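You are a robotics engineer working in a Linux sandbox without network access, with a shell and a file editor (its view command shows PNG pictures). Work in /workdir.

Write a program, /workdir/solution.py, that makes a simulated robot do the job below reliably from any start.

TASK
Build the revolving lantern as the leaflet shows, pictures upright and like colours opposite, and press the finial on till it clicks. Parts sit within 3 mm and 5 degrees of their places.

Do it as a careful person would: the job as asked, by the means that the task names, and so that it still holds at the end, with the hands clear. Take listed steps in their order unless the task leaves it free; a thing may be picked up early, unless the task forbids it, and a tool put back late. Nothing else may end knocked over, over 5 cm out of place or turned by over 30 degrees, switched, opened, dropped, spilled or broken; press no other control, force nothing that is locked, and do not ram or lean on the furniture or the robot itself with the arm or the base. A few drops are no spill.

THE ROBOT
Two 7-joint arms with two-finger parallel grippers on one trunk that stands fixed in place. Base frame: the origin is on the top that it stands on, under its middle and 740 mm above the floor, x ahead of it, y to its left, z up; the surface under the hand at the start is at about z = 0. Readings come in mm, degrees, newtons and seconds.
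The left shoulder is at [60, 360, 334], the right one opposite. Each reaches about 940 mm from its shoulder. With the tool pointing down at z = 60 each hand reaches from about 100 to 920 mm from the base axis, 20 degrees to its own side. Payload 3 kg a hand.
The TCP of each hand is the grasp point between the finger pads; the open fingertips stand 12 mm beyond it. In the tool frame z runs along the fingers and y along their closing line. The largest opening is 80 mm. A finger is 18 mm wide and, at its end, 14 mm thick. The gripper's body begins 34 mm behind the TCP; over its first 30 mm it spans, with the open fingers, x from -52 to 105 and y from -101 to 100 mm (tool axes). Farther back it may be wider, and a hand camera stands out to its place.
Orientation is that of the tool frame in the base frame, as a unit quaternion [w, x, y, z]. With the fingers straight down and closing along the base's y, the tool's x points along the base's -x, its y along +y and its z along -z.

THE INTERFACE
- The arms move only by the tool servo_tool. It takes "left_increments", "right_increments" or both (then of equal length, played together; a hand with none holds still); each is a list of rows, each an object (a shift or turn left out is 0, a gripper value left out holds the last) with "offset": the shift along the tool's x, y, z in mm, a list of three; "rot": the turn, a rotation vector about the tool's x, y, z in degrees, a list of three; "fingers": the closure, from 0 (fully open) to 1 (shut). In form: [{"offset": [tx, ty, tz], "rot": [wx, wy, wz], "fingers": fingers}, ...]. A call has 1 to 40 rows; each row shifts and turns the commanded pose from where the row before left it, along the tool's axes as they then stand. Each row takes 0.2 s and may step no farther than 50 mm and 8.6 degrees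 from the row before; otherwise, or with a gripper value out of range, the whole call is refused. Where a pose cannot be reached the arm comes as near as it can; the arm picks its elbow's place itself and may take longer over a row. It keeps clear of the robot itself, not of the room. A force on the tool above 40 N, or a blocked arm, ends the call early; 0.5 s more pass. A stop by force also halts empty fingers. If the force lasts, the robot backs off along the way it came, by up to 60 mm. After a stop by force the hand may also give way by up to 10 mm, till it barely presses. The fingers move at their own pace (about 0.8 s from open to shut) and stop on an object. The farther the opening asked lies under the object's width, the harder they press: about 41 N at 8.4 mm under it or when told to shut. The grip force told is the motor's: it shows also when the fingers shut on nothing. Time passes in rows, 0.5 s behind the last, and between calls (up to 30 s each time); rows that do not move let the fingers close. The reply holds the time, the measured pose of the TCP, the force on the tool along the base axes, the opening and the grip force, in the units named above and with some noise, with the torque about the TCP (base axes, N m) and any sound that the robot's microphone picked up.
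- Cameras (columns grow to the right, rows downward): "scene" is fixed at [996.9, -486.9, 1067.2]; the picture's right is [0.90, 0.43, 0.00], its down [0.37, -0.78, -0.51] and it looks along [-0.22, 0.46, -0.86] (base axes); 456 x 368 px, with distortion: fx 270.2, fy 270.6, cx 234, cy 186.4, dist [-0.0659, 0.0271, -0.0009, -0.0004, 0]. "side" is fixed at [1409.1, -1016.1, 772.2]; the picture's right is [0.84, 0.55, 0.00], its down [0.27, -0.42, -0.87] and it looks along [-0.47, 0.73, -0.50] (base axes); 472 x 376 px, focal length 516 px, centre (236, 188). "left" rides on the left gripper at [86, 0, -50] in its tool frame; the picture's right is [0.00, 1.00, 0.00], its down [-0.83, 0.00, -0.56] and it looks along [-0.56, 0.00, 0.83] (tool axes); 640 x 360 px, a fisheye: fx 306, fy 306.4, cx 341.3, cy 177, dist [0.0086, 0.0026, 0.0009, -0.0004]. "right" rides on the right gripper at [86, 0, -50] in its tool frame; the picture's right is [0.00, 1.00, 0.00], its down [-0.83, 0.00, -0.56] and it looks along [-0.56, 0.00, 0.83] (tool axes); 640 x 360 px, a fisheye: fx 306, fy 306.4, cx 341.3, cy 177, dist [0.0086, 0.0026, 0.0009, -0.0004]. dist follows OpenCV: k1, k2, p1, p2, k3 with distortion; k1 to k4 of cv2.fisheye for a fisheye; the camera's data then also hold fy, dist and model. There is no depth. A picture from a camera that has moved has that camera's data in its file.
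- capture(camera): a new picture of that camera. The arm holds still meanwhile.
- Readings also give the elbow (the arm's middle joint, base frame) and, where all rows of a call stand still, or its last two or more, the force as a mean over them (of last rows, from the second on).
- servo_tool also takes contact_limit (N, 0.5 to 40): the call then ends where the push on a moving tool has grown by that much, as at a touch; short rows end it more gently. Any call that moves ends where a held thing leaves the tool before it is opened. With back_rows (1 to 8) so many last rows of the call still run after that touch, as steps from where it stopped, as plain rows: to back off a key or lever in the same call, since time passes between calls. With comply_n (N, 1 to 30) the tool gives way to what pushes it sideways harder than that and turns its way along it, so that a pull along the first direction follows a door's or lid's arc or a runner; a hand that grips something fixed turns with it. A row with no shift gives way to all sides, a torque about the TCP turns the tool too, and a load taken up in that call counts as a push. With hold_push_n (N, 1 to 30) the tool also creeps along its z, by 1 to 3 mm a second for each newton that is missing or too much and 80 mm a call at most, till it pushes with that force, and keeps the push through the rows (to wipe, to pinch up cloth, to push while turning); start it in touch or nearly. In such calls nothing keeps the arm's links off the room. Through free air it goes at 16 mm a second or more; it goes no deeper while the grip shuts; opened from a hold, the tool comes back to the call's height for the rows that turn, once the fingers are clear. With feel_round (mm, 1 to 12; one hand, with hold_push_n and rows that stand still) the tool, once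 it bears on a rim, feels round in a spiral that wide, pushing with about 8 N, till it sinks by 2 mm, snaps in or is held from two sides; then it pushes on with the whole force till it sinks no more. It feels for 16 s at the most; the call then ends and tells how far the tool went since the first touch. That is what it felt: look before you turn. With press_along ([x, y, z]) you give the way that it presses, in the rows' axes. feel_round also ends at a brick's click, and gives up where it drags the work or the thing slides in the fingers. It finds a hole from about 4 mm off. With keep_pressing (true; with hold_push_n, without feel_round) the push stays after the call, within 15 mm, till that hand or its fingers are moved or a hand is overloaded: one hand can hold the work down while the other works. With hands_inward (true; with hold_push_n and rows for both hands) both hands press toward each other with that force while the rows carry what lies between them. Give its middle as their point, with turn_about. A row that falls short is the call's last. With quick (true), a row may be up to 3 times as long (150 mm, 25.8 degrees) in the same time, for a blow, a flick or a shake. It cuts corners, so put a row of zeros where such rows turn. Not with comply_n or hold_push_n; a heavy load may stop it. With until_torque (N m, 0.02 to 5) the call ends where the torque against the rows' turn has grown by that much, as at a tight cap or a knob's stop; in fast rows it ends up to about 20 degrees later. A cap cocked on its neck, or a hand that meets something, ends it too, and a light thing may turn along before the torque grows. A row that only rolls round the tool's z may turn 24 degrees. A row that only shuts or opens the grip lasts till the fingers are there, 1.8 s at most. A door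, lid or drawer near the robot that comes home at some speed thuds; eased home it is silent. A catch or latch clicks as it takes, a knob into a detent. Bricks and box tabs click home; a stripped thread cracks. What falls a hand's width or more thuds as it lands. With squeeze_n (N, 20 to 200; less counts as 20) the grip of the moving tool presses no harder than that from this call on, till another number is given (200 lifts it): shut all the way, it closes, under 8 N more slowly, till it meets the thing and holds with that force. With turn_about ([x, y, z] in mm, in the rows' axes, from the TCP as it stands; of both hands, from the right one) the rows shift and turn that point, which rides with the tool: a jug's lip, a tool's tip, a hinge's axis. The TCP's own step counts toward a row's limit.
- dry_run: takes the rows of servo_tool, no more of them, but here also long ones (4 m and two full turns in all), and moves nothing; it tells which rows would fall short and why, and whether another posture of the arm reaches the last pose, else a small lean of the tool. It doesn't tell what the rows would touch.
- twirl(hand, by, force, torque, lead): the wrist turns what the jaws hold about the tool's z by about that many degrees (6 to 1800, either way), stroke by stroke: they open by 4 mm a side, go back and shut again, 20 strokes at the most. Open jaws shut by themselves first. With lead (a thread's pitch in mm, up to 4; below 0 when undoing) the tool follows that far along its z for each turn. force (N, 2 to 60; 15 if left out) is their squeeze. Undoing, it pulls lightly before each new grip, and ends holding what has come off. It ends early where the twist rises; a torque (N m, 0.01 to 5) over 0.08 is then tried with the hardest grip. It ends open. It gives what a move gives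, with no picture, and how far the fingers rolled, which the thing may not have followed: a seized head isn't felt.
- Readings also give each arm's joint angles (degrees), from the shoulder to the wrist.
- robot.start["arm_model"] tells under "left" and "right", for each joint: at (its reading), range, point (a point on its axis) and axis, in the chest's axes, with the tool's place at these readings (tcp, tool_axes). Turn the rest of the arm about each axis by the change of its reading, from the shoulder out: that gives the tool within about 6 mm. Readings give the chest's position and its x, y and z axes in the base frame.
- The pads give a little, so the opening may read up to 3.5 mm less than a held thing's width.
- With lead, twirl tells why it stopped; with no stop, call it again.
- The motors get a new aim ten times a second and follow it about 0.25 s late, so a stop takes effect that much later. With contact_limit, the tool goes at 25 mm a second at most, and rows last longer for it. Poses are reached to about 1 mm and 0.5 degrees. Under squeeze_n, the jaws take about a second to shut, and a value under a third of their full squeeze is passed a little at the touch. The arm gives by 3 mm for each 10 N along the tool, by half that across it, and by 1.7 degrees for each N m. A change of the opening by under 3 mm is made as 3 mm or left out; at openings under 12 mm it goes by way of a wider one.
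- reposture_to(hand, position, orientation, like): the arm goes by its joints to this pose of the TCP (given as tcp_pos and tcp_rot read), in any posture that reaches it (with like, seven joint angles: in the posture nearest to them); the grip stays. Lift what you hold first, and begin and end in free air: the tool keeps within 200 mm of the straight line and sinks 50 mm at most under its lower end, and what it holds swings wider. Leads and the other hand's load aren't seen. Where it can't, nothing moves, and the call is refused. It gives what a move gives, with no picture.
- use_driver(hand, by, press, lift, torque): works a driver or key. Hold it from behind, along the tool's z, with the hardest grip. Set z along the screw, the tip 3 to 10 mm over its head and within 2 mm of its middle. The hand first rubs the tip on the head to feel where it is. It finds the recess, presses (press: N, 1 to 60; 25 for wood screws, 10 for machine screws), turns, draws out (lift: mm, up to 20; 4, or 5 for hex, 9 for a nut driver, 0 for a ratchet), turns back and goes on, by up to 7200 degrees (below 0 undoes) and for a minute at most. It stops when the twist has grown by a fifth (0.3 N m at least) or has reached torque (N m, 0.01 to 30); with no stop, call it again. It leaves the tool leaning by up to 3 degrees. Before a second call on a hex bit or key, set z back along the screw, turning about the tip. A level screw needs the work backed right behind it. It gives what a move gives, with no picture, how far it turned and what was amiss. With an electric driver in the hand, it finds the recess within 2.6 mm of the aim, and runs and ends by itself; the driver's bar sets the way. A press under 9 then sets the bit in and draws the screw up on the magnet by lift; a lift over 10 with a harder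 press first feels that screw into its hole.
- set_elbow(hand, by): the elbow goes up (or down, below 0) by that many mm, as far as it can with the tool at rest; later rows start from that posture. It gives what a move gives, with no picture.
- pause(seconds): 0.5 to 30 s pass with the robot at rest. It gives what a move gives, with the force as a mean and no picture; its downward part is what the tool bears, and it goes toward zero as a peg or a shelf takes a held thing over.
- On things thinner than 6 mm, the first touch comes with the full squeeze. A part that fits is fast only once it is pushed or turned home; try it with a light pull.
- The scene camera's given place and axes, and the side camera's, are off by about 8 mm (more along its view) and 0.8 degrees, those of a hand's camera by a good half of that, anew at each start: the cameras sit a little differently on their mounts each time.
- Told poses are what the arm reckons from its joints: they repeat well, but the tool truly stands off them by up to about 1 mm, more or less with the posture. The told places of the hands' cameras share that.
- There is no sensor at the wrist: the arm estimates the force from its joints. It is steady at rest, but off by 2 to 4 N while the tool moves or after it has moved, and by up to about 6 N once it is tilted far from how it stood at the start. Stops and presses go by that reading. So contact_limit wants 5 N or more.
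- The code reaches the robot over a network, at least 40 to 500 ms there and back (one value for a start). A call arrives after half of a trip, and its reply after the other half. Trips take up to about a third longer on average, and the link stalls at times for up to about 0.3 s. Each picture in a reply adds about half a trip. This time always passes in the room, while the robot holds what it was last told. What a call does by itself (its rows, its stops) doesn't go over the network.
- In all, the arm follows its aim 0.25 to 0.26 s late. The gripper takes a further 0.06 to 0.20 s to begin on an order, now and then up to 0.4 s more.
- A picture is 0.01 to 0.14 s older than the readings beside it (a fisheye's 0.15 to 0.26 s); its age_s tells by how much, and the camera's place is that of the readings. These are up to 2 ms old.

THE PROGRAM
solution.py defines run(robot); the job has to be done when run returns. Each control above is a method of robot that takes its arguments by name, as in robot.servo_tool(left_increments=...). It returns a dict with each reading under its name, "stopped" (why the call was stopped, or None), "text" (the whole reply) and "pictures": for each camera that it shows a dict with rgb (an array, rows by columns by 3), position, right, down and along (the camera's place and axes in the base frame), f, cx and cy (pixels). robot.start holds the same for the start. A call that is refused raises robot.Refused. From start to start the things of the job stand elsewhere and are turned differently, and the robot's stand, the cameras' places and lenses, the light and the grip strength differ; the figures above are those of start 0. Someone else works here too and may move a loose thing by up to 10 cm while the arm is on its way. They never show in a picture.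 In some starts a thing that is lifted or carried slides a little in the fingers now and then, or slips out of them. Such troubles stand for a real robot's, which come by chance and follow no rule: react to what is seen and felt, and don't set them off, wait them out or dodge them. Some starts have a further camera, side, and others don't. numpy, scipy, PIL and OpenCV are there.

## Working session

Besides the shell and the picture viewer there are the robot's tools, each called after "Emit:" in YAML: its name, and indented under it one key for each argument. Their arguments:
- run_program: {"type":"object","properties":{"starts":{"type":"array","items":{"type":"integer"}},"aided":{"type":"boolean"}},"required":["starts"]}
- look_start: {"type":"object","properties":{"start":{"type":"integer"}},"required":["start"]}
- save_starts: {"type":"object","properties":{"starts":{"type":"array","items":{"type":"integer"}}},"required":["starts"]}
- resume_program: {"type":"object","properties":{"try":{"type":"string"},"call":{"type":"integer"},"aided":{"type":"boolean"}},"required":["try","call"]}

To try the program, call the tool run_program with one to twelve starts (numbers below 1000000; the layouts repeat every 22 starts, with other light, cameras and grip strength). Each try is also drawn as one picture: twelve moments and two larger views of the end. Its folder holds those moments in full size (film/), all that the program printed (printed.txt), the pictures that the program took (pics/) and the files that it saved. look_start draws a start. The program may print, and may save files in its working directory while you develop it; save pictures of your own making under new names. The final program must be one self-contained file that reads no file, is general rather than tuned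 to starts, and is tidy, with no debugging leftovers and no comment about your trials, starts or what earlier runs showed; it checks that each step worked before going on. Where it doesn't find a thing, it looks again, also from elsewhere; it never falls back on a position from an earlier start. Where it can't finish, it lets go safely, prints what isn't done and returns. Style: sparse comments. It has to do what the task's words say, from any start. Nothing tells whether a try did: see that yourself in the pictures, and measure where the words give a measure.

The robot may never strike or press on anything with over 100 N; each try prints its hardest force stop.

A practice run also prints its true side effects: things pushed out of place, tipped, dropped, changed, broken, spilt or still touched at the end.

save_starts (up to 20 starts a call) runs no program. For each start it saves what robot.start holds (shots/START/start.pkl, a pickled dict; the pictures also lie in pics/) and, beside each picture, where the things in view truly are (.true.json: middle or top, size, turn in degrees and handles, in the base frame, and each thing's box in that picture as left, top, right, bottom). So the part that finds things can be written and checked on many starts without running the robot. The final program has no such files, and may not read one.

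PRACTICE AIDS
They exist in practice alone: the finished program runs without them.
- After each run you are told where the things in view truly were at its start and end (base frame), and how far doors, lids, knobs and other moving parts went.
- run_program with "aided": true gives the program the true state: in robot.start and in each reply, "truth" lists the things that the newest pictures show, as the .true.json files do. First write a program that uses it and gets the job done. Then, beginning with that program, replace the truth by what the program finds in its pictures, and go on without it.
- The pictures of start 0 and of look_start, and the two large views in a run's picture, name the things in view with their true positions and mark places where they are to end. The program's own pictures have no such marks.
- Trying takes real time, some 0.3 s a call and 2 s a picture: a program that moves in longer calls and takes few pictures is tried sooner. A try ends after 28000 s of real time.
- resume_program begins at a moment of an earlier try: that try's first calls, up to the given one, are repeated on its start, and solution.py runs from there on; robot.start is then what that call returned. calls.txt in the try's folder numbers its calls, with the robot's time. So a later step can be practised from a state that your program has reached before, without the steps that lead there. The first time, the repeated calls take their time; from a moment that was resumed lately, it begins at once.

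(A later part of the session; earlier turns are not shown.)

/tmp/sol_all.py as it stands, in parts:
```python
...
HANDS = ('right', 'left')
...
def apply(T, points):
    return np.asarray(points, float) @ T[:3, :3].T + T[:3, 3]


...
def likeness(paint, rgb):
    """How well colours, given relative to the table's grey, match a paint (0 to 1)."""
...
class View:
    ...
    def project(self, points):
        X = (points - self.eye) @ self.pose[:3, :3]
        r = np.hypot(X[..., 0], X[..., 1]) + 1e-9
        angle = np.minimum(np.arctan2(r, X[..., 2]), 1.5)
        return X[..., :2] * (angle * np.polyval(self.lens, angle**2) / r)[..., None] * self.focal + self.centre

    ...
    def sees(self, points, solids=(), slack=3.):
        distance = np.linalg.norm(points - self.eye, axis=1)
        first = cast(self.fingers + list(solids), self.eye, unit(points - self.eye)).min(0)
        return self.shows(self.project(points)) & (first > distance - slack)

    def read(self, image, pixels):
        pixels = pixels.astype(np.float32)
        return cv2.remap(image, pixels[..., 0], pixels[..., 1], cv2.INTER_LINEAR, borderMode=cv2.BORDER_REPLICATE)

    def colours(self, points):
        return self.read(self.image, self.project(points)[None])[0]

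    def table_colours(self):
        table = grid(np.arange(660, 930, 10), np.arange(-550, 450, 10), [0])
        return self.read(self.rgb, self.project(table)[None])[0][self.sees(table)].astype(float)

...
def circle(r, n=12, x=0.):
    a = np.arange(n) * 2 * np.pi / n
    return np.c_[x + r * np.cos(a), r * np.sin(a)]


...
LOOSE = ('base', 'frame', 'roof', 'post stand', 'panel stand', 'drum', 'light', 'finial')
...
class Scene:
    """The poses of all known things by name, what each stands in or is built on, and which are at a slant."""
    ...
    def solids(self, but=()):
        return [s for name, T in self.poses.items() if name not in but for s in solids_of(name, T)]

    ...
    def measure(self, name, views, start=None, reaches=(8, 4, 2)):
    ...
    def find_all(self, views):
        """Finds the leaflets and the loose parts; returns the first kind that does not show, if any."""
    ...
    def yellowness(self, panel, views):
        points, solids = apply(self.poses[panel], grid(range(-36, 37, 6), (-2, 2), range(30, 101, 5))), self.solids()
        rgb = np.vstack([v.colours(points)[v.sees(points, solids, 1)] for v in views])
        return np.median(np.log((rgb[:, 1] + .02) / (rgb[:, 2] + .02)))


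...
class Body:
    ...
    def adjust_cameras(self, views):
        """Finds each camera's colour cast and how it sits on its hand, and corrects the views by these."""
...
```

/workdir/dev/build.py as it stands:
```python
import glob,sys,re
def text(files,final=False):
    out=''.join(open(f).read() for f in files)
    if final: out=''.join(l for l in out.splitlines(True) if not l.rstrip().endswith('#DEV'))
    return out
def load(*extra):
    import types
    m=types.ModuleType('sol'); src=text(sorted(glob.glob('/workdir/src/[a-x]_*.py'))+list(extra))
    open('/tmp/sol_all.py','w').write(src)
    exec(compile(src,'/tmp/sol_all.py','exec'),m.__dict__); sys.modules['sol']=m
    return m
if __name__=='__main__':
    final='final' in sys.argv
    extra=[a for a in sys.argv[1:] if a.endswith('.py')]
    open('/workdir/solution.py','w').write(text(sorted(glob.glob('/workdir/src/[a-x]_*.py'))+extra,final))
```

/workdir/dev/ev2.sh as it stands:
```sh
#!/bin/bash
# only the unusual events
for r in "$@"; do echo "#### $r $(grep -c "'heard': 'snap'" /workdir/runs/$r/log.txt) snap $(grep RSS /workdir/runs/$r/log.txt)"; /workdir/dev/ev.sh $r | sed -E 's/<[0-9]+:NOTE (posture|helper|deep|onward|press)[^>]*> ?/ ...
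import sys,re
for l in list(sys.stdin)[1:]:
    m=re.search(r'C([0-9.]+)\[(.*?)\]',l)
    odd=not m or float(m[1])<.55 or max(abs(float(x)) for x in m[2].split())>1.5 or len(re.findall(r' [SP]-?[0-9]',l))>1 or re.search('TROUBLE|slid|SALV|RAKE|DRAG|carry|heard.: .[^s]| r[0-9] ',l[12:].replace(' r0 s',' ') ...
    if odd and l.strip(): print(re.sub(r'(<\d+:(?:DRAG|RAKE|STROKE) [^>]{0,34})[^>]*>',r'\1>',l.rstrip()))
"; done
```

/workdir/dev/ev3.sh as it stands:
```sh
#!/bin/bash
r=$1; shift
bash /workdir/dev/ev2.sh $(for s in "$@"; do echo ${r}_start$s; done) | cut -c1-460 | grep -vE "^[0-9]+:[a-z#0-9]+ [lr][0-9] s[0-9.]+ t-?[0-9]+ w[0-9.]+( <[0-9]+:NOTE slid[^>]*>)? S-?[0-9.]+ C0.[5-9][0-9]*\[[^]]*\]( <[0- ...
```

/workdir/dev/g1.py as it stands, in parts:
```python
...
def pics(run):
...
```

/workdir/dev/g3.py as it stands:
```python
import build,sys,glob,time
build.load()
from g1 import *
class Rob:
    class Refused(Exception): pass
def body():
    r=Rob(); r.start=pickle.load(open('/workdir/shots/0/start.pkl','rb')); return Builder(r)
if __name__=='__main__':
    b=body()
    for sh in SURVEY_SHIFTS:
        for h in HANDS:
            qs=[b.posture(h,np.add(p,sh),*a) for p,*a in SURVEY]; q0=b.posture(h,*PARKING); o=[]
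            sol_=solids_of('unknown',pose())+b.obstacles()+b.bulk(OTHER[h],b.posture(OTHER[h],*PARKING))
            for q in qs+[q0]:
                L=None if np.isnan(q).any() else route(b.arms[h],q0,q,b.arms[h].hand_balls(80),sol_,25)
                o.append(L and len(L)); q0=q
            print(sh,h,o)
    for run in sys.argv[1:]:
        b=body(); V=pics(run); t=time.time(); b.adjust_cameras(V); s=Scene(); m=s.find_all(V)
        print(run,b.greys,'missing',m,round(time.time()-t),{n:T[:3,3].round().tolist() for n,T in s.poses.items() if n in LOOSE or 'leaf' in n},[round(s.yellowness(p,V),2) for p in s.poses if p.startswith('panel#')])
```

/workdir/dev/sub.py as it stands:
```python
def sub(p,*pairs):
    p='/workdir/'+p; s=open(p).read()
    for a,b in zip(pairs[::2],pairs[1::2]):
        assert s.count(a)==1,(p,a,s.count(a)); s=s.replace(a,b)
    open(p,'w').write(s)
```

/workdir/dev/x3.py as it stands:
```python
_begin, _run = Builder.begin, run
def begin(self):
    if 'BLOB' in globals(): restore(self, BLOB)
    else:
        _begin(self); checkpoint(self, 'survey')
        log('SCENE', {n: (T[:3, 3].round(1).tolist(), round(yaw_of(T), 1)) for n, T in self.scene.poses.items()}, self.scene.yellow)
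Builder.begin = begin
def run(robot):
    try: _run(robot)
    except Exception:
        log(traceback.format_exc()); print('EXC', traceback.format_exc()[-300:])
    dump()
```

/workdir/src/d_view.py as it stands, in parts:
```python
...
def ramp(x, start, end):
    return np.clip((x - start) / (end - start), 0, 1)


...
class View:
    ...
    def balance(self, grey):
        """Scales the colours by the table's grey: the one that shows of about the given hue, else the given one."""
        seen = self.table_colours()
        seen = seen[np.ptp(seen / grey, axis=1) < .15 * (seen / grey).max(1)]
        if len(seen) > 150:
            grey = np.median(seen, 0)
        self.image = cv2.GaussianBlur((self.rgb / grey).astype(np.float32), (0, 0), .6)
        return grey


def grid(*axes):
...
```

```bash
cd /workdir/dev; cat > g5.py <<'E'
from g3 import *
VAR={'bright':((175,175,170),(175,175,170)),'brcool':((150,165,180),(150,165,180)),'dark':((75,75,72),(75,75,72)),'warm':((150,118,92),(150,118,92)),'cool':((96,118,135),(96,118,135)),'green':((102,125,100),(130,108,125))}
for run in sys.argv[1:]:
  ref=None
  for name in ['none',*VAR]:
    b=body(); V=pics(run)
    if name!='none':
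      for h,t in zip(HANDS,VAR[name]):
        seen=np.vstack([v.table_colours() for v in V if v.hand==h])+1; g=np.median(seen/seen[:,1:2],0)*np.median(seen[:,1])
        for v in V:
            if v.hand==h: v.rgb=np.clip(v.rgb*np.array(t)/g,0,255).astype(np.uint8)
    b.adjust_cameras(V); s=Scene(); m=s.find_all(V)
    P={n:T[:3,3] for n,T in s.poses.items() if n in LOOSE}; ref=ref or P
    print(run,name,'missing',m,{n:round(float(np.linalg.norm(P[n]-ref[n])),1) for n in P},[round(float(s.yellowness(p,V)),2) for p in s.poses if p.startswith('panel#')],flush=True)
E
export OMP_NUM_THREADS=1 OPENBLAS_NUM_THREADS=1; python g5.py 090_start193 090_start199 > /tmp/a.txt 2>&1 & python g5.py 091_start205 089_start186 > /tmp/b.txt 2>&1; wait; cat /tmp/a.txt /tmp/b.txt
```

```text
090_start193 none missing None {'base': 0.0, 'frame': 0.0, 'roof': 0.0, 'post stand': 0.0, 'panel stand': 0.0, 'drum': 0.0, 'light': 0.0, 'finial': 0.0} [0.54, 0.01, 0.48, -0.07]
090_start193 bright missing light {'base': 1.6, 'frame': 0.9, 'roof': 1.3, 'post stand': 0.2, 'panel stand': 0.8, 'drum': 1.1} [0.53, 0.0, 0.5, -0.06]
090_start193 brcool missing None {'base': 0.6, 'frame': 1.3, 'roof': 0.5, 'post stand': 0.2, 'panel stand': 1.2, 'drum': 1.6, 'light': 0.5, 'finial': 0.8} [0.54, 0.01, 0.48, -0.07]
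090_start193 dark missing None {'base': 0.8, 'frame': 2.4, 'roof': 0.1, 'post stand': 1.0, 'panel stand': 0.9, 'drum': 1.5, 'light': 1.1, 'finial': 1.0} [0.54, 0.01, 0.48, -0.07]
090_start193 warm missing None {'base': 1.0, 'frame': 0.5, 'roof': 1.1, 'post stand': 0.8, 'panel stand': 1.0, 'drum': 0.9, 'light': 0.9, 'finial': 0.7} [0.54, 0.01, 0.5, -0.06]
090_start193 cool missing None {'base': 0.9, 'frame': 0.7, 'roof': 0.5, 'post stand': 0.1, 'panel stand': 0.8, 'drum': 1.2, 'light': 0.2, 'finial': 0.6} [0.54, 0.0, 0.5, -0.07]
090_start193 green missing None {'base': 1.1, 'frame': 0.6, 'roof': 0.5, 'post stand': 0.3, 'panel stand': 0.6, 'drum': 0.9, 'light': 0.5, 'finial': 0.8} [0.54, 0.0, 0.5, -0.07]
090_start199 none missing None {'base': 0.0, 'frame': 0.0, 'roof': 0.0, 'post stand': 0.0, 'panel stand': 0.0, 'drum': 0.0, 'light': 0.0, 'finial': 0.0} [0.4, 0.06, 0.43, -0.04]
090_start199 bright missing light {'base': 0.4, 'frame': 2.6, 'roof': 2.3, 'post stand': 0.8, 'panel stand': 0.3, 'drum': 1.3} [0.39, 0.06, 0.42, -0.02]
090_start199 brcool missing None {'base': 0.3, 'frame': 1.8, 'roof': 0.8, 'post stand': 0.7, 'panel stand': 0.7, 'drum': 0.3, 'light': 0.7, 'finial': 0.5} [0.4, 0.06, 0.44, -0.03]
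090_start199 dark missing None {'base': 0.4, 'frame': 0.3, 'roof': 0.5, 'post stand': 0.6, 'panel stand': 0.6, 'drum': 1.3, 'light': 0.5, 'finial': 0.2} [0.4, 0.06, 0.43, -0.03]
090_start199 warm missing None {'base': 0.5, 'frame': 2.4, 'roof': 2.3, 'post stand': 0.4, 'panel stand': 0.3, 'drum': 2.4, 'light': 1.4, 'finial': 2.1} [0.41, 0.06, 0.43, -0.03]
090_start199 cool missing None {'base': 0.2, 'frame': 0.6, 'roof': 0.1, 'post stand': 0.4, 'panel stand': 0.1, 'drum': 3.7, 'light': 0.6, 'finial': 0.4} [0.41, 0.06, 0.44, -0.04]
090_start199 green missing None {'base': 0.5, 'frame': 2.4, 'roof': 2.0, 'post stand': 0.9, 'panel stand': 0.5, 'drum': 3.7, 'light': 1.7, 'finial': 1.9} [0.42, 0.06, 0.43, -0.03]
091_start205 none missing None {'base': 0.0, 'frame': 0.0, 'roof': 0.0, 'post stand': 0.0, 'panel stand': 0.0, 'drum': 0.0, 'light': 0.0, 'finial': 0.0} [0.32, 0.06, 0.48, -0.07]
091_start205 bright missing light {'base': 0.2, 'frame': 0.2, 'roof': 0.2, 'post stand': 0.3, 'panel stand': 0.1, 'drum': 0.3} [0.32, 0.06, 0.48, -0.07]
091_start205 brcool missing None {'base': 0.4, 'frame': 0.5, 'roof': 0.3, 'post stand': 0.2, 'panel stand': 0.2, 'drum': 0.3, 'light': 1.6, 'finial': 0.3} [0.32, 0.06, 0.48, -0.07]
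091_start205 dark missing None {'base': 0.5, 'frame': 1.3, 'roof': 0.4, 'post stand': 1.3, 'panel stand': 0.8, 'drum': 0.7, 'light': 1.3, 'finial': 1.1} [0.32, 0.06, 0.48, -0.07]
091_start205 warm missing None {'base': 0.6, 'frame': 0.1, 'roof': 0.3, 'post stand': 0.6, 'panel stand': 0.8, 'drum': 0.3, 'light': 1.0, 'finial': 0.8} [0.33, 0.06, 0.48, -0.07]
091_start205 cool missing None {'base': 0.5, 'frame': 0.6, 'roof': 0.4, 'post stand': 0.4, 'panel stand': 0.4, 'drum': 0.4, 'light': 0.2, 'finial': 0.7} [0.32, 0.06, 0.48, -0.07]
091_start205 green missing None {'base': 0.4, 'frame': 0.6, 'roof': 0.2, 'post stand': 0.1, 'panel stand': 0.0, 'drum': 0.5, 'light': 0.2, 'finial': 0.2} [0.33, 0.06, 0.48, -0.07]
089_start186 none missing None {'base': 0.0, 'frame': 0.0, 'roof': 0.0, 'post stand': 0.0, 'panel stand': 0.0, 'drum': 0.0, 'light': 0.0, 'finial': 0.0} [0.39, 0.08, 0.41, -0.06]
089_start186 bright missing light {'base': 0.3, 'frame': 0.7, 'roof': 0.6, 'post stand': 0.3, 'panel stand': 0.7, 'drum': 0.1} [0.4, 0.07, 0.43, -0.07]
089_start186 brcool missing None {'base': 0.0, 'frame': 0.6, 'roof': 0.2, 'post stand': 0.2, 'panel stand': 0.6, 'drum': 0.3, 'light': 0.3, 'finial': 0.1} [0.4, 0.08, 0.43, -0.07]
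089_start186 dark missing None {'base': 0.9, 'frame': 0.6, 'roof': 0.2, 'post stand': 0.5, 'panel stand': 0.6, 'drum': 0.8, 'light': 0.6, 'finial': 1.1} [0.42, 0.08, 0.44, -0.07]
089_start186 warm missing None {'base': 0.6, 'frame': 2.0, 'roof': 0.6, 'post stand': 1.7, 'panel stand': 4.4, 'drum': 3.6, 'light': 3.3, 'finial': 1.1} [0.44, 0.07, 0.45, -0.07]
089_start186 cool missing None {'base': 0.6, 'frame': 0.3, 'roof': 0.5, 'post stand': 0.3, 'panel stand': 0.6, 'drum': 0.5, 'light': 0.6, 'finial': 0.6} [0.41, 0.07, 0.43, -0.07]
089_start186 green missing None {'base': 1.2, 'frame': 1.3, 'roof': 1.2, 'post stand': 0.7, 'panel stand': 3.8, 'drum': 3.5, 'light': 2.9, 'finial': 2.8} [0.41, 0.07, 0.44, -0.06]
```

```bash
cd /workdir/dev; grep -n "cream\|ivory" ../src/*.py; sed -n '/^def trace/,/^def /p' ../src/f_fit.py; cat > g6.py <<'E'
from g3 import *
np.set_printoptions(precision=2,suppress=True)
b=body(); V=pics('091_start205'); b.adjust_cameras(V); s=Scene(); s.find_all(V)
P=apply(s.poses['light'],np.c_[np.vstack([circle(9),circle(16)]),np.full(24,18)])
for v in V:
    if v.sees(P,s.solids(['light'])).all():
        print(v.hand,np.median(v.read(v.rgb,v.project(P)[None])[0],0),np.median(v.colours(P),0),likeness('cream',v.colours(P)).mean().round(2),round(s.measure('light',[v])[1],2))
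E
python g6.py
```

```text
../src/c_parts.py:30:    'light': [rod(20, 0, 16.5), rod(20, 16.5, 18, 'ivory'), rod(3.3, 18, 18.05, 'dark')],
../src/d_view.py:23:    if paint == 'cream':
../src/d_view.py:25:    if paint == 'ivory':
../src/e_find.py:27:    'light': ([0], spots('cream', 1, 18, np.vstack([circle(9), circle(16)])) + spots('cream', -1, 18, circle(27))),
../src/e_find.py:44:TINTS = {'light': 'cream', 'spindle': 'wood', 'drum': 'fan', 'post': 'wood', 'panel': 'pink', 'frame': 'red',
def trace(view, pixels, normals, paints, reach):
    """How far outward from the pixels each paint ends, or a dark line runs, in the picture, and how surely."""
    steps = np.arange(-reach - 2, reach + 2.1, .5)
    lines = pixels[:, None] + steps[:, None] * normals[:, None]
    sideways = normals[:, None] @ [[0, 1], [-1, 0]]
    colours = np.mean([view.read(view.image, lines + k * sideways) for k in (-1, 0, 1)], 0)
    steep = np.linalg.norm(colours[:, 2:] - colours[:, :-2], axis=2)[:, 2:-2]
    green = colours[paints == 'line', :, 1]
    steep[paints == 'line'] = np.maximum(np.minimum(green[:, :-6], green[:, 6:]) - green[:, 3:-3], 0)
    before, peak, after = steep[:, :-2], steep[:, 1:-1], steep[:, 2:]
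    gate = np.ones_like(peak)
    for paint in set(paints) - {'line'}:
        like = likeness(paint, colours[paints == paint])
        gate[paints == paint] = like[:, :-8] * (1 - {'paper': 0, 'timber': .55}.get(paint, .9) * like[:, 8:])
    sure = gate * ramp(peak, .01, .08) * ((peak >= before) & (peak > after))
    best = (sure * np.sqrt(peak) * np.exp(-.7 * (steps[4:-4] / reach)**2)).argmax(1)
    at = np.arange(len(pixels)), best
    between = (before[at] - after[at]) / np.minimum(before[at] - 2 * peak[at] + after[at], -1e-6) / 4
    return steps[4:-4][best] + np.clip(between, -.25, .25), sure[at]


def leverage(T, points, gradients):
right [254. 254. 245.] [1.32 1.31 1.29] 0.11 0.03
right [254.  254.  233.5] [1.42 1.4  1.32] 0.41 0.26
right [255. 254. 223.] [1.56 1.54 1.38] 1.0 0.66
right [255.  255.  234.5] [1.51 1.5  1.41] 0.87 0.59
right [254.5 254.  225. ] [1.5  1.48 1.34] 0.88 0.62
left [216.5 180.5 141. ] [1.53 1.49 1.35] 1.0 0.62
left [227.5 189.5 147.5] [1.54 1.52 1.37] 1.0 0.53
left [242.  202.  161.5] [1.56 1.52 1.39] 1.0 0.87
left [241. 200. 158.] [1.6  1.57 1.44] 1.0 0.95
left [224.5 186.  145.5] [1.63 1.6  1.45] 1.0 0.6
```

```bash
cd /workdir; cat > /tmp/ed.py <<'E'
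from sub import sub
sub('src/d_view.py', '''        self.image = cv2.GaussianBlur((self.rgb / grey).astype(np.float32), (0, 0), .6)
''', '''        self.image = cv2.GaussianBlur((self.rgb / grey).astype(np.float32), (0, 0), .6)
        # Where it is overexposed, cream turns white.
        self.image[..., 2] *= 1 - .1 * ramp(self.rgb.min(2).astype(float), 225, 255)
''')
E
PYTHONPATH=dev python /tmp/ed.py; cd dev; python g6.py; sed -i "s/for name in \['none',\*VAR\]/for name in ['none','bright','brcool']/" g5.py; export OMP_NUM_THREADS=1 OPENBLAS_NUM_THREADS=1; python g5.py 090_start193 090_start199 > /tmp/a.txt 2>&1 & python g5.py 091_start205 089_start186 > /tmp/b.txt 2>&1; wait; cat /tmp/a.txt /tmp/b.txt
```

```text
right [255.  254.5 244.5] [1.32 1.31 1.21] 0.66 0.62
right [254.  254.  236.5] [1.42 1.41 1.29] 0.89 0.7
right [255. 254. 223.] [1.56 1.54 1.38] 1.0 0.66
right [255.  254.  235.5] [1.51 1.49 1.36] 1.0 0.68
right [255.  255.  225.5] [1.5  1.48 1.34] 0.96 0.64
left [215.5 178.  137.5] [1.52 1.47 1.31] 0.96 0.6
left [224.5 185.  145.5] [1.54 1.5  1.34] 0.98 0.53
left [243. 202. 162.] [1.57 1.53 1.4 ] 1.0 0.86
left [240. 200. 159.] [1.6  1.57 1.43] 1.0 0.95
left [223.5 183.5 143. ] [1.62 1.58 1.42] 0.9 0.59
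090_start193 none missing None {'base': 0.0, 'frame': 0.0, 'roof': 0.0, 'post stand': 0.0, 'panel stand': 0.0, 'drum': 0.0, 'light': 0.0, 'finial': 0.0} [0.54, 0.01, 0.48, -0.07]
090_start193 bright missing None {'base': 1.6, 'frame': 0.9, 'roof': 1.3, 'post stand': 0.2, 'panel stand': 0.8, 'drum': 1.0, 'light': 0.2, 'finial': 2.1} [0.53, 0.01, 0.5, -0.06]
090_start193 brcool missing None {'base': 0.6, 'frame': 1.3, 'roof': 0.5, 'post stand': 0.2, 'panel stand': 1.2, 'drum': 1.6, 'light': 0.5, 'finial': 0.8} [0.54, 0.01, 0.48, -0.07]
090_start199 none missing None {'base': 0.0, 'frame': 0.0, 'roof': 0.0, 'post stand': 0.0, 'panel stand': 0.0, 'drum': 0.0, 'light': 0.0, 'finial': 0.0} [0.4, 0.06, 0.43, -0.04]
090_start199 bright missing None {'base': 0.4, 'frame': 2.6, 'roof': 2.3, 'post stand': 0.9, 'panel stand': 0.2, 'drum': 1.3, 'light': 1.1, 'finial': 1.8} [0.42, 0.06, 0.41, -0.02]
090_start199 brcool missing None {'base': 0.3, 'frame': 1.8, 'roof': 0.8, 'post stand': 0.7, 'panel stand': 0.7, 'drum': 0.3, 'light': 0.7, 'finial': 0.5} [0.4, 0.06, 0.44, -0.03]
091_start205 none missing None {'base': 0.0, 'frame': 0.0, 'roof': 0.0, 'post stand': 0.0, 'panel stand': 0.0, 'drum': 0.0, 'light': 0.0, 'finial': 0.0} [0.32, 0.06, 0.48, -0.07]
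091_start205 bright missing None {'base': 0.2, 'frame': 0.2, 'roof': 0.2, 'post stand': 0.3, 'panel stand': 0.1, 'drum': 0.3, 'light': 0.2, 'finial': 0.2} [0.32, 0.06, 0.48, -0.07]
091_start205 brcool missing None {'base': 0.4, 'frame': 0.5, 'roof': 0.3, 'post stand': 0.2, 'panel stand': 0.2, 'drum': 0.4, 'light': 0.1, 'finial': 0.3} [0.32, 0.06, 0.48, -0.07]
089_start186 none missing None {'base': 0.0, 'frame': 0.0, 'roof': 0.0, 'post stand': 0.0, 'panel stand': 0.0, 'drum': 0.0, 'light': 0.0, 'finial': 0.0} [0.39, 0.08, 0.41, -0.06]
089_start186 bright missing None {'base': 0.3, 'frame': 0.6, 'roof': 0.8, 'post stand': 0.3, 'panel stand': 0.7, 'drum': 0.1, 'light': 0.6, 'finial': 0.5} [0.4, 0.07, 0.42, -0.07]
089_start186 brcool missing None {'base': 0.0, 'frame': 0.6, 'roof': 0.2, 'post stand': 0.2, 'panel stand': 0.6, 'drum': 0.3, 'light': 0.4, 'finial': 0.1} [0.4, 0.08, 0.43, -0.07]
```

```bash
cd /workdir; cat > dev/x24.py <<'E'
_find_all, TRIES = Scene.find_all, []
def find_all(self, views):
    missing = _find_all(self, views); TRIES.append(missing)
    print('SURVEY', len(TRIES), missing, {n: T[:3, 3].round().tolist() for n, T in self.poses.items() if n in LOOSE or 'leaf' in n})
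    return missing or ('light' if len(TRIES) < 3 else None)
Scene.find_all = find_all
E
python dev/build.py dev/hooks.py dev/x3.py dev/x24.py
```

```text
(no output)
```

Emit:
run_program:
  starts: [205,204]

```text
start 205: the program ran to its end; ended at 1433 s after 864 calls; force stops 0; side effects: none; picture: runs/092_start205/film.png
truly, at the start (base frame, mm): lantern base middle [584.0, -95.0, 11.0], turned 8.0 degrees; lantern light middle [890.0, 123.0, 9.0], turned -115.0 degrees; spindle middle [701.0, 46.0, 47.0], turned 89.0 degrees; paper drum middle [911.0, -148.0, 36.0], turned -145.0 degrees; grooved post middle [702.0, 86.0, 73.0], turned 89.0 degrees; grooved post middle [703.0, 126.0, 73.0], turned 89.0 degrees; grooved post middle [703.0, 166.0, 73.0], turned 89.0 degrees; grooved post middle [704.0, 206.0, 73.0], turned 89.0 degrees; yellow lantern panel middle [872.0, 307.0, 63.0], turned 86.0 degrees; pink lantern panel middle [839.0, 310.0, 63.0], turned 86.0 degrees; yellow lantern panel middle [801.0, 312.0, 63.0], turned 86.0 degrees; pink lantern panel middle [763.0, 314.0, 63.0], turned 86.0 degrees; top frame middle [751.0, -462.0, 18.0], turned 64.0 degrees; lantern roof middle [751.0, -154.0, 31.0], turned 98.0 degrees; finial middle [776.0, 0.0, 9.0], turned -17.0 degrees; xylophone leaflet middle [559.0, 280.0, 133.0], turned -90.0 degrees
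truly, at the end (base frame, mm): lantern base middle [585.0, -97.0, 11.0], turned 8.0 degrees; lantern light middle [586.0, -98.0, 27.0], turned -134.0 degrees; spindle middle [586.0, -98.0, 65.0], turned 6.0 degrees; paper drum middle [586.0, -97.0, 87.0], turned -33.0 degrees; grooved post middle [646.0, -142.0, 73.0], turned 98.0 degrees; grooved post middle [630.0, -37.0, 73.0], turned 8.0 degrees; grooved post middle [526.0, -52.0, 73.0], turned 9.0 degrees; grooved post middle [541.0, -158.0, 73.0], turned -172.0 degrees; yellow lantern panel middle [578.0, -44.0, 73.0], turned 8.0 degrees; pink lantern panel middle [533.0, -105.0, 73.0], turned 98.0 degrees; yellow lantern panel middle [593.0, -150.0, 73.0], turned 8.0 degrees; pink lantern panel middle [638.0, -90.0, 73.0], turned 98.0 degrees; top frame middle [586.0, -97.0, 134.0], turned 8.0 degrees; lantern roof middle [586.0, -97.0, 163.0], turned 8.0 degrees; finial middle [586.0, -97.0, 201.0], turned -157.0 degrees; lantern leaflet middle [541.0, -445.0, 133.0], turned 90.0 degrees
SURVEY 1 None {'leaflet#0': [542.0, -445.0, 0.0], 'leaflet#1': [559.0, 281.0, 0.0], 'base': [585.0, -94.0, -0.0], 'frame': [752.0, -461.0, 10.0], 'roof': [751.0, -154.0, -0.0], 'post stand': [703.0, 127.0, -0.0], 'panel stand': [818.0, 311.0, -0.0], 'drum': [912.0, -147.0, 0.0], 'light': [890.0, 124.0, -0.0], 'finial': [764.0, 5.0, 14.0]}
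SURVEY 2 None {'leaflet#0': [542.0, -445.0, 0.0], 'leaflet#1': [559.0, 281.0, 0.0], 'base': [585.0, -94.0, -0.0], 'frame': [752.0, -461.0, 11.0], 'roof': [751.0, -154.0, -0.0], 'post stand': [703.0, 127.0, -0.0], 'panel stand': [818.0, 311.0, -0.0], 'drum': [912.0, -147.0, 0.0], 'light': [890.0, 124.0, -0.0], 'finial': [764.0, 5.0, 14.0]}
SURVEY 3 None {'leaflet#0': [542.0, -444.0, 0.0], 'leaflet#1': [559.0, 281.0, 0.0], 'base': [585.0, -94.0, -0.0], 'frame': [752.0, -461.0, 10.0], 'roof': [751.0, -154.0, -0.0], 'post stand': [703.0, 127.0, -0.0], 'panel stand': [818.0, 311.0, -0.0], 'drum': [912.0, -147.0, 0.0], 'light': [890.0, 124.0, -0.0], 'finial': [763.0, 6.0, 14.0]}
The lantern is built.

start 204: the program ran to its end; ended at 1123 s after 709 calls; force stops 0; side effects: none; picture: runs/092_start204/film.png
truly, at the start (base frame, mm): lantern base middle [654.0, 48.0, 11.0], turned 61.0 degrees; lantern light middle [859.0, -21.0, 9.0], turned -86.0 degrees; spindle middle [731.0, 197.0, 47.0], turned 90.0 degrees; paper drum middle [835.0, 261.0, 36.0], turned -163.0 degrees; grooved post middle [731.0, 237.0, 73.0], turned 90.0 degrees; grooved post middle [730.0, 277.0, 73.0], turned 90.0 degrees; grooved post middle [730.0, 317.0, 73.0], turned 90.0 degrees; grooved post middle [730.0, 357.0, 73.0], turned 90.0 degrees; yellow lantern panel middle [849.0, 464.0, 63.0], turned 99.0 degrees; pink lantern panel middle [816.0, 458.0, 63.0], turned 99.0 degrees; yellow lantern panel middle [779.0, 452.0, 63.0], turned 99.0 degrees; pink lantern panel middle [741.0, 446.0, 63.0], turned 99.0 degrees; top frame middle [771.0, -359.0, 14.0], turned 98.0 degrees; lantern roof middle [778.0, -159.0, 31.0], turned 89.0 degrees; finial middle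 [862.0, 88.0, 9.0], turned -146.0 degrees; beater middle [405.0, -144.0, 63.0], turned -90.0 degrees
truly, at the end (base frame, mm): lantern base middle [654.0, 48.0, 11.0], turned 61.0 degrees; lantern light middle [654.0, 47.0, 27.0], turned 173.0 degrees; spindle middle [656.0, 45.0, 65.0], turned 113.0 degrees; paper drum middle [658.0, 41.0, 87.0], turned 107.0 degrees; grooved post middle [674.0, -24.0, 73.0], turned -30.0 degrees; grooved post middle [666.0, 180.0, 22.0], turned -29.0 degrees; grooved post middle [581.0, 28.0, 73.0], turned 61.0 degrees; grooved post middle [758.0, 125.0, 23.0], turned 150.0 degrees; yellow lantern panel middle [706.0, 140.0, 23.0], turned -30.0 degrees; pink lantern panel middle [812.0, 458.0, 63.0], turned 100.0 degrees; yellow lantern panel middle [776.0, 452.0, 63.0], turned 100.0 degrees; pink lantern panel middle [655.0, 96.0, 77.0], turned 3.0 degrees; top frame middle [771.0, -359.0, 14.0], turned 98.0 degrees; lantern roof middle [778.0, -159.0, 31.0], turned 89.0 degrees; finial middle [819.0, 124.0, 9.0], turned 146.0 degrees; xylophone leaflet middle [559.0, 430.0, 133.0], turned -90.0 degrees
SURVEY 1 None {'leaflet#0': [558.0, 430.0, 0.0], 'leaflet#1': [551.0, -330.0, 0.0], 'base': [653.0, 48.0, -0.0], 'frame': [771.0, -359.0, 7.0], 'roof': [777.0, -159.0, -0.0], 'post stand': [730.0, 277.0, -0.0], 'panel stand': [795.0, 454.0, -0.0], 'drum': [835.0, 261.0, -0.0], 'light': [858.0, -21.0, -0.0], 'finial': [874.0, 96.0, 14.0]}
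SURVEY 2 None {'leaflet#0': [558.0, 431.0, 0.0], 'leaflet#1': [551.0, -330.0, 0.0], 'base': [654.0, 48.0, -0.0], 'frame': [771.0, -359.0, 6.0], 'roof': [777.0, -159.0, -0.0], 'post stand': [730.0, 277.0, -0.0], 'panel stand': [795.0, 453.0, -0.0], 'drum': [835.0, 261.0, -0.0], 'light': [858.0, -21.0, -0.0], 'finial': [874.0, 96.0, 14.0]}
SURVEY 3 None {'leaflet#0': [558.0, 430.0, 0.0], 'leaflet#1': [551.0, -330.0, 0.0], 'base': [654.0, 48.0, -0.0], 'frame': [771.0, -359.0, 6.0], 'roof': [778.0, -160.0, -0.0], 'post stand': [730.0, 277.0, -0.0], 'panel stand': [795.0, 455.0, -0.0], 'drum': [835.0, 261.0, -0.0], 'light': [859.0, -21.0, -0.0], 'finial': [874.0, 96.0, 14.0]}
Not finished, since the panel is nowhere to be seen. Not built in: panel, frame, roof, finial.
```

View /workdir/runs/092_start204/film.png

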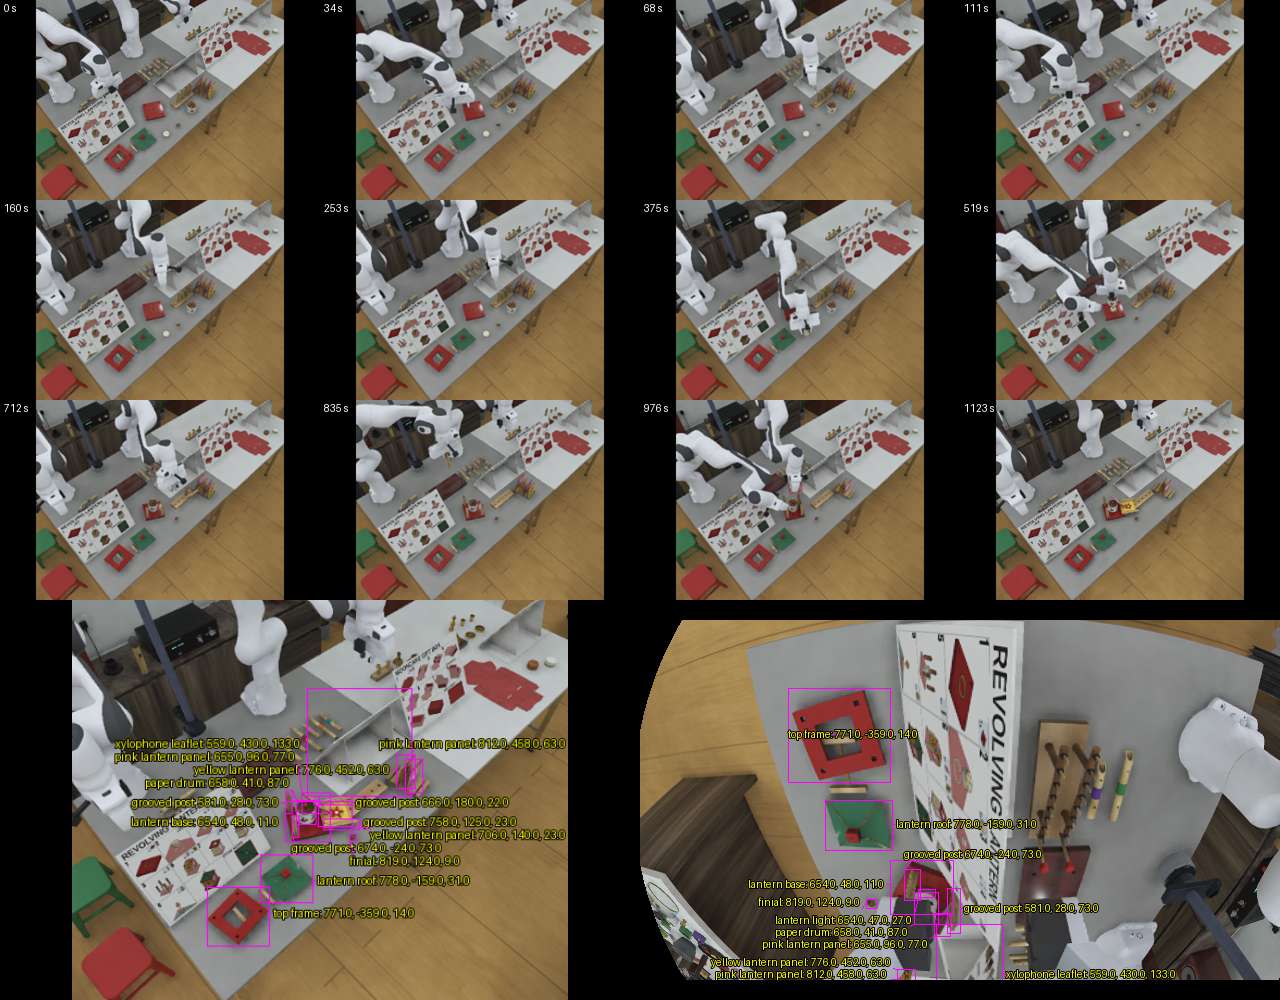

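```bash
cd /workdir; grep -v "^  fit " runs/092_start204/log.txt | grep -v "^  \[\|^  view" | cut -c1-200 | tail -60; bash dev/ev3.sh 092 204 205
```

```text
ROUTE left 25 1
ROUTE right 25 1
ROUTE left 25 1
ROUTE right 25 1
NOTE posture [ 9. -0. -9.  0.  0. -0.  0.]
ROUTE left 25 1
   INSPECT 0.86 [ 0.3 -0.1  0.6  0.2  0.4 -0.3]
OUTLET right base 0.48
ROUTE left 25 1
ROUTE right 25 1
NOTE witness 0.6 [159.75 276.69 116.29]
ROUTE left 25 1
   SHORT post#1 0.48633142849043054 [-0.26 -0.07]
   CHECK 0.83 [-0.39  0.1   0.21] 0.1276895530134068
== post0 call 548 t 857.8
FINIAL 0.95 0.87
PLANS [('panel#0', 'l', 3, 0.6), ('panel#1', 'l', 0, 0.95), ('panel#2', 'l', 1, 0.93), ('panel#3', 'l', 2, 0.78)]
JOB panel#0 left 3 0.6 tilt 5
ROUTE right 25 1
ROUTE left 25 1
ROUTE left 25 3
NOTE witness 0.53 [ -76.21 -284.42  170.  ]
ROUTE right 25 1
   SHORT panel#0 -0.32880291182218 [ 1.05 -0.46]
   CHECK 0.67 [ 0.29 -0.04 -0.17] 0.0930200822613853
== panel3 call 583 t 911.6
PLANS [('panel#1', 'l', 2, 0.88), ('panel#2', 'l', 1, 0.93), ('panel#3', 'l', 0, 0.73)]
JOB panel#3 left 0 0.73 tilt 10
ROUTE right 25 1
ROUTE left 25 2
ROUTE left 25 2
NOTE witness 0.41 [  65.67 -245.07   92.35]
ROUTE right 25 1
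   SHORT panel#3 120.23557794598857 [-0.28 -0.14]
   SHORT panel#3 119.75120749655468 [0.32 0.45]
   SHORT panel#3 119.11905835175335 [0.79 0.11]
   SHORT panel#3 119.25431150146039 [-0.94  0.09]
   SHORT panel#3 119.4374581239944 [0.41 1.01]
   SHORT panel#3 118.23570179902191 [-0.29 -0.99]
   SHORT panel#3 118.42974186182533 [1.73 1.51]
   SHORT panel#3 118.37858945353285 [-1.71 -1.65]
   SHORT panel#3 117.53388803167532 [-1.24  1.67]
NOTE slid [ 3.6  6.6 -0.8]
   SHORT panel#3 116.39191082637846 [ 1.22 -2.17]
NOTE slid [ 1.1  1.8 -8.9]
   SHORT panel#3 -14.366195404874844 [ 0.99 -2.67]
   CHECK 0.0 [ 0. -0. -0.] 0.0029398135632139407
TROUBLE the panel does not show in its place
ROUTE right 25 1
ROUTE left 25 1
ROUTE left 25 1
ROUTE left 25 1
ROUTE right 25 1
ROUTE right 25 1
ROUTE right 25 1
ROUTE left 25 1
NOTE posture [ 7. -0. -7.  0. -0. -0.  1.]
ROUTE left 25 1
ROUTE left 25 1
RSS 415 cpu 253
#### 092_start204 0 snap RSS 415 cpu 253
1145:post#1 l0 s0.58 t5 <1167:{'heard': 'thud'}> <1168:TROUBLE the post slipped out of the fingers> <1173:TROUBLE the left arm finds no clear way>
1177:post#1 l1 s0.81 t-5 <1186:TROUBLE the post is not where it was> <1275:SALVAGE post#1 0 None>
1277:post#2 l1 s0.96 t5 w0.43 S0.5 C0.76[0.03 0.47 0.14] <1371:SALVAGE post#1 0.026 ('left', 30, 0, array([ -8., 0., 105., 103., 0., 147.]> w0.6 S0.5 C0.83[-0.39 0.1 0.21]
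1680:panel#3 l0 s0.73 t10 w0.41 S120.2 S119.8 S119.1 S119.3 S119.4 S118.2 S118.4 S118.4 S117.5 <1966:NOTE slid [ 3.6 6.6 -0.8]> S116.4 <1988:NOTE slid [ 1.1 1.8 -8.9]> S-14.4 C0.0[ 0. -0. -0.] <2004:TROUBLE the panel does not show in its place>
#### 092_start205 1 snap RSS 496 cpu 235
<215:carry> <216:carry> <414:RAKE light 0.04518847124933255 ('left',> <440:STROKE 0.19829231885876497 0.119735798532> w0.16 S0.2 C0.74[-0.08 -0.37 0.64]
786:drum r0 s0.57 t40 w1.11 S1.0 C0.54[-0.43 -0.76 0.96] <886:DRAG post stand post#0 right [36. -0. 0> <914:TROUBLE the post stand is not where it was> <934:DRAG post stand post#0 left [35. 8. 0.]>
```

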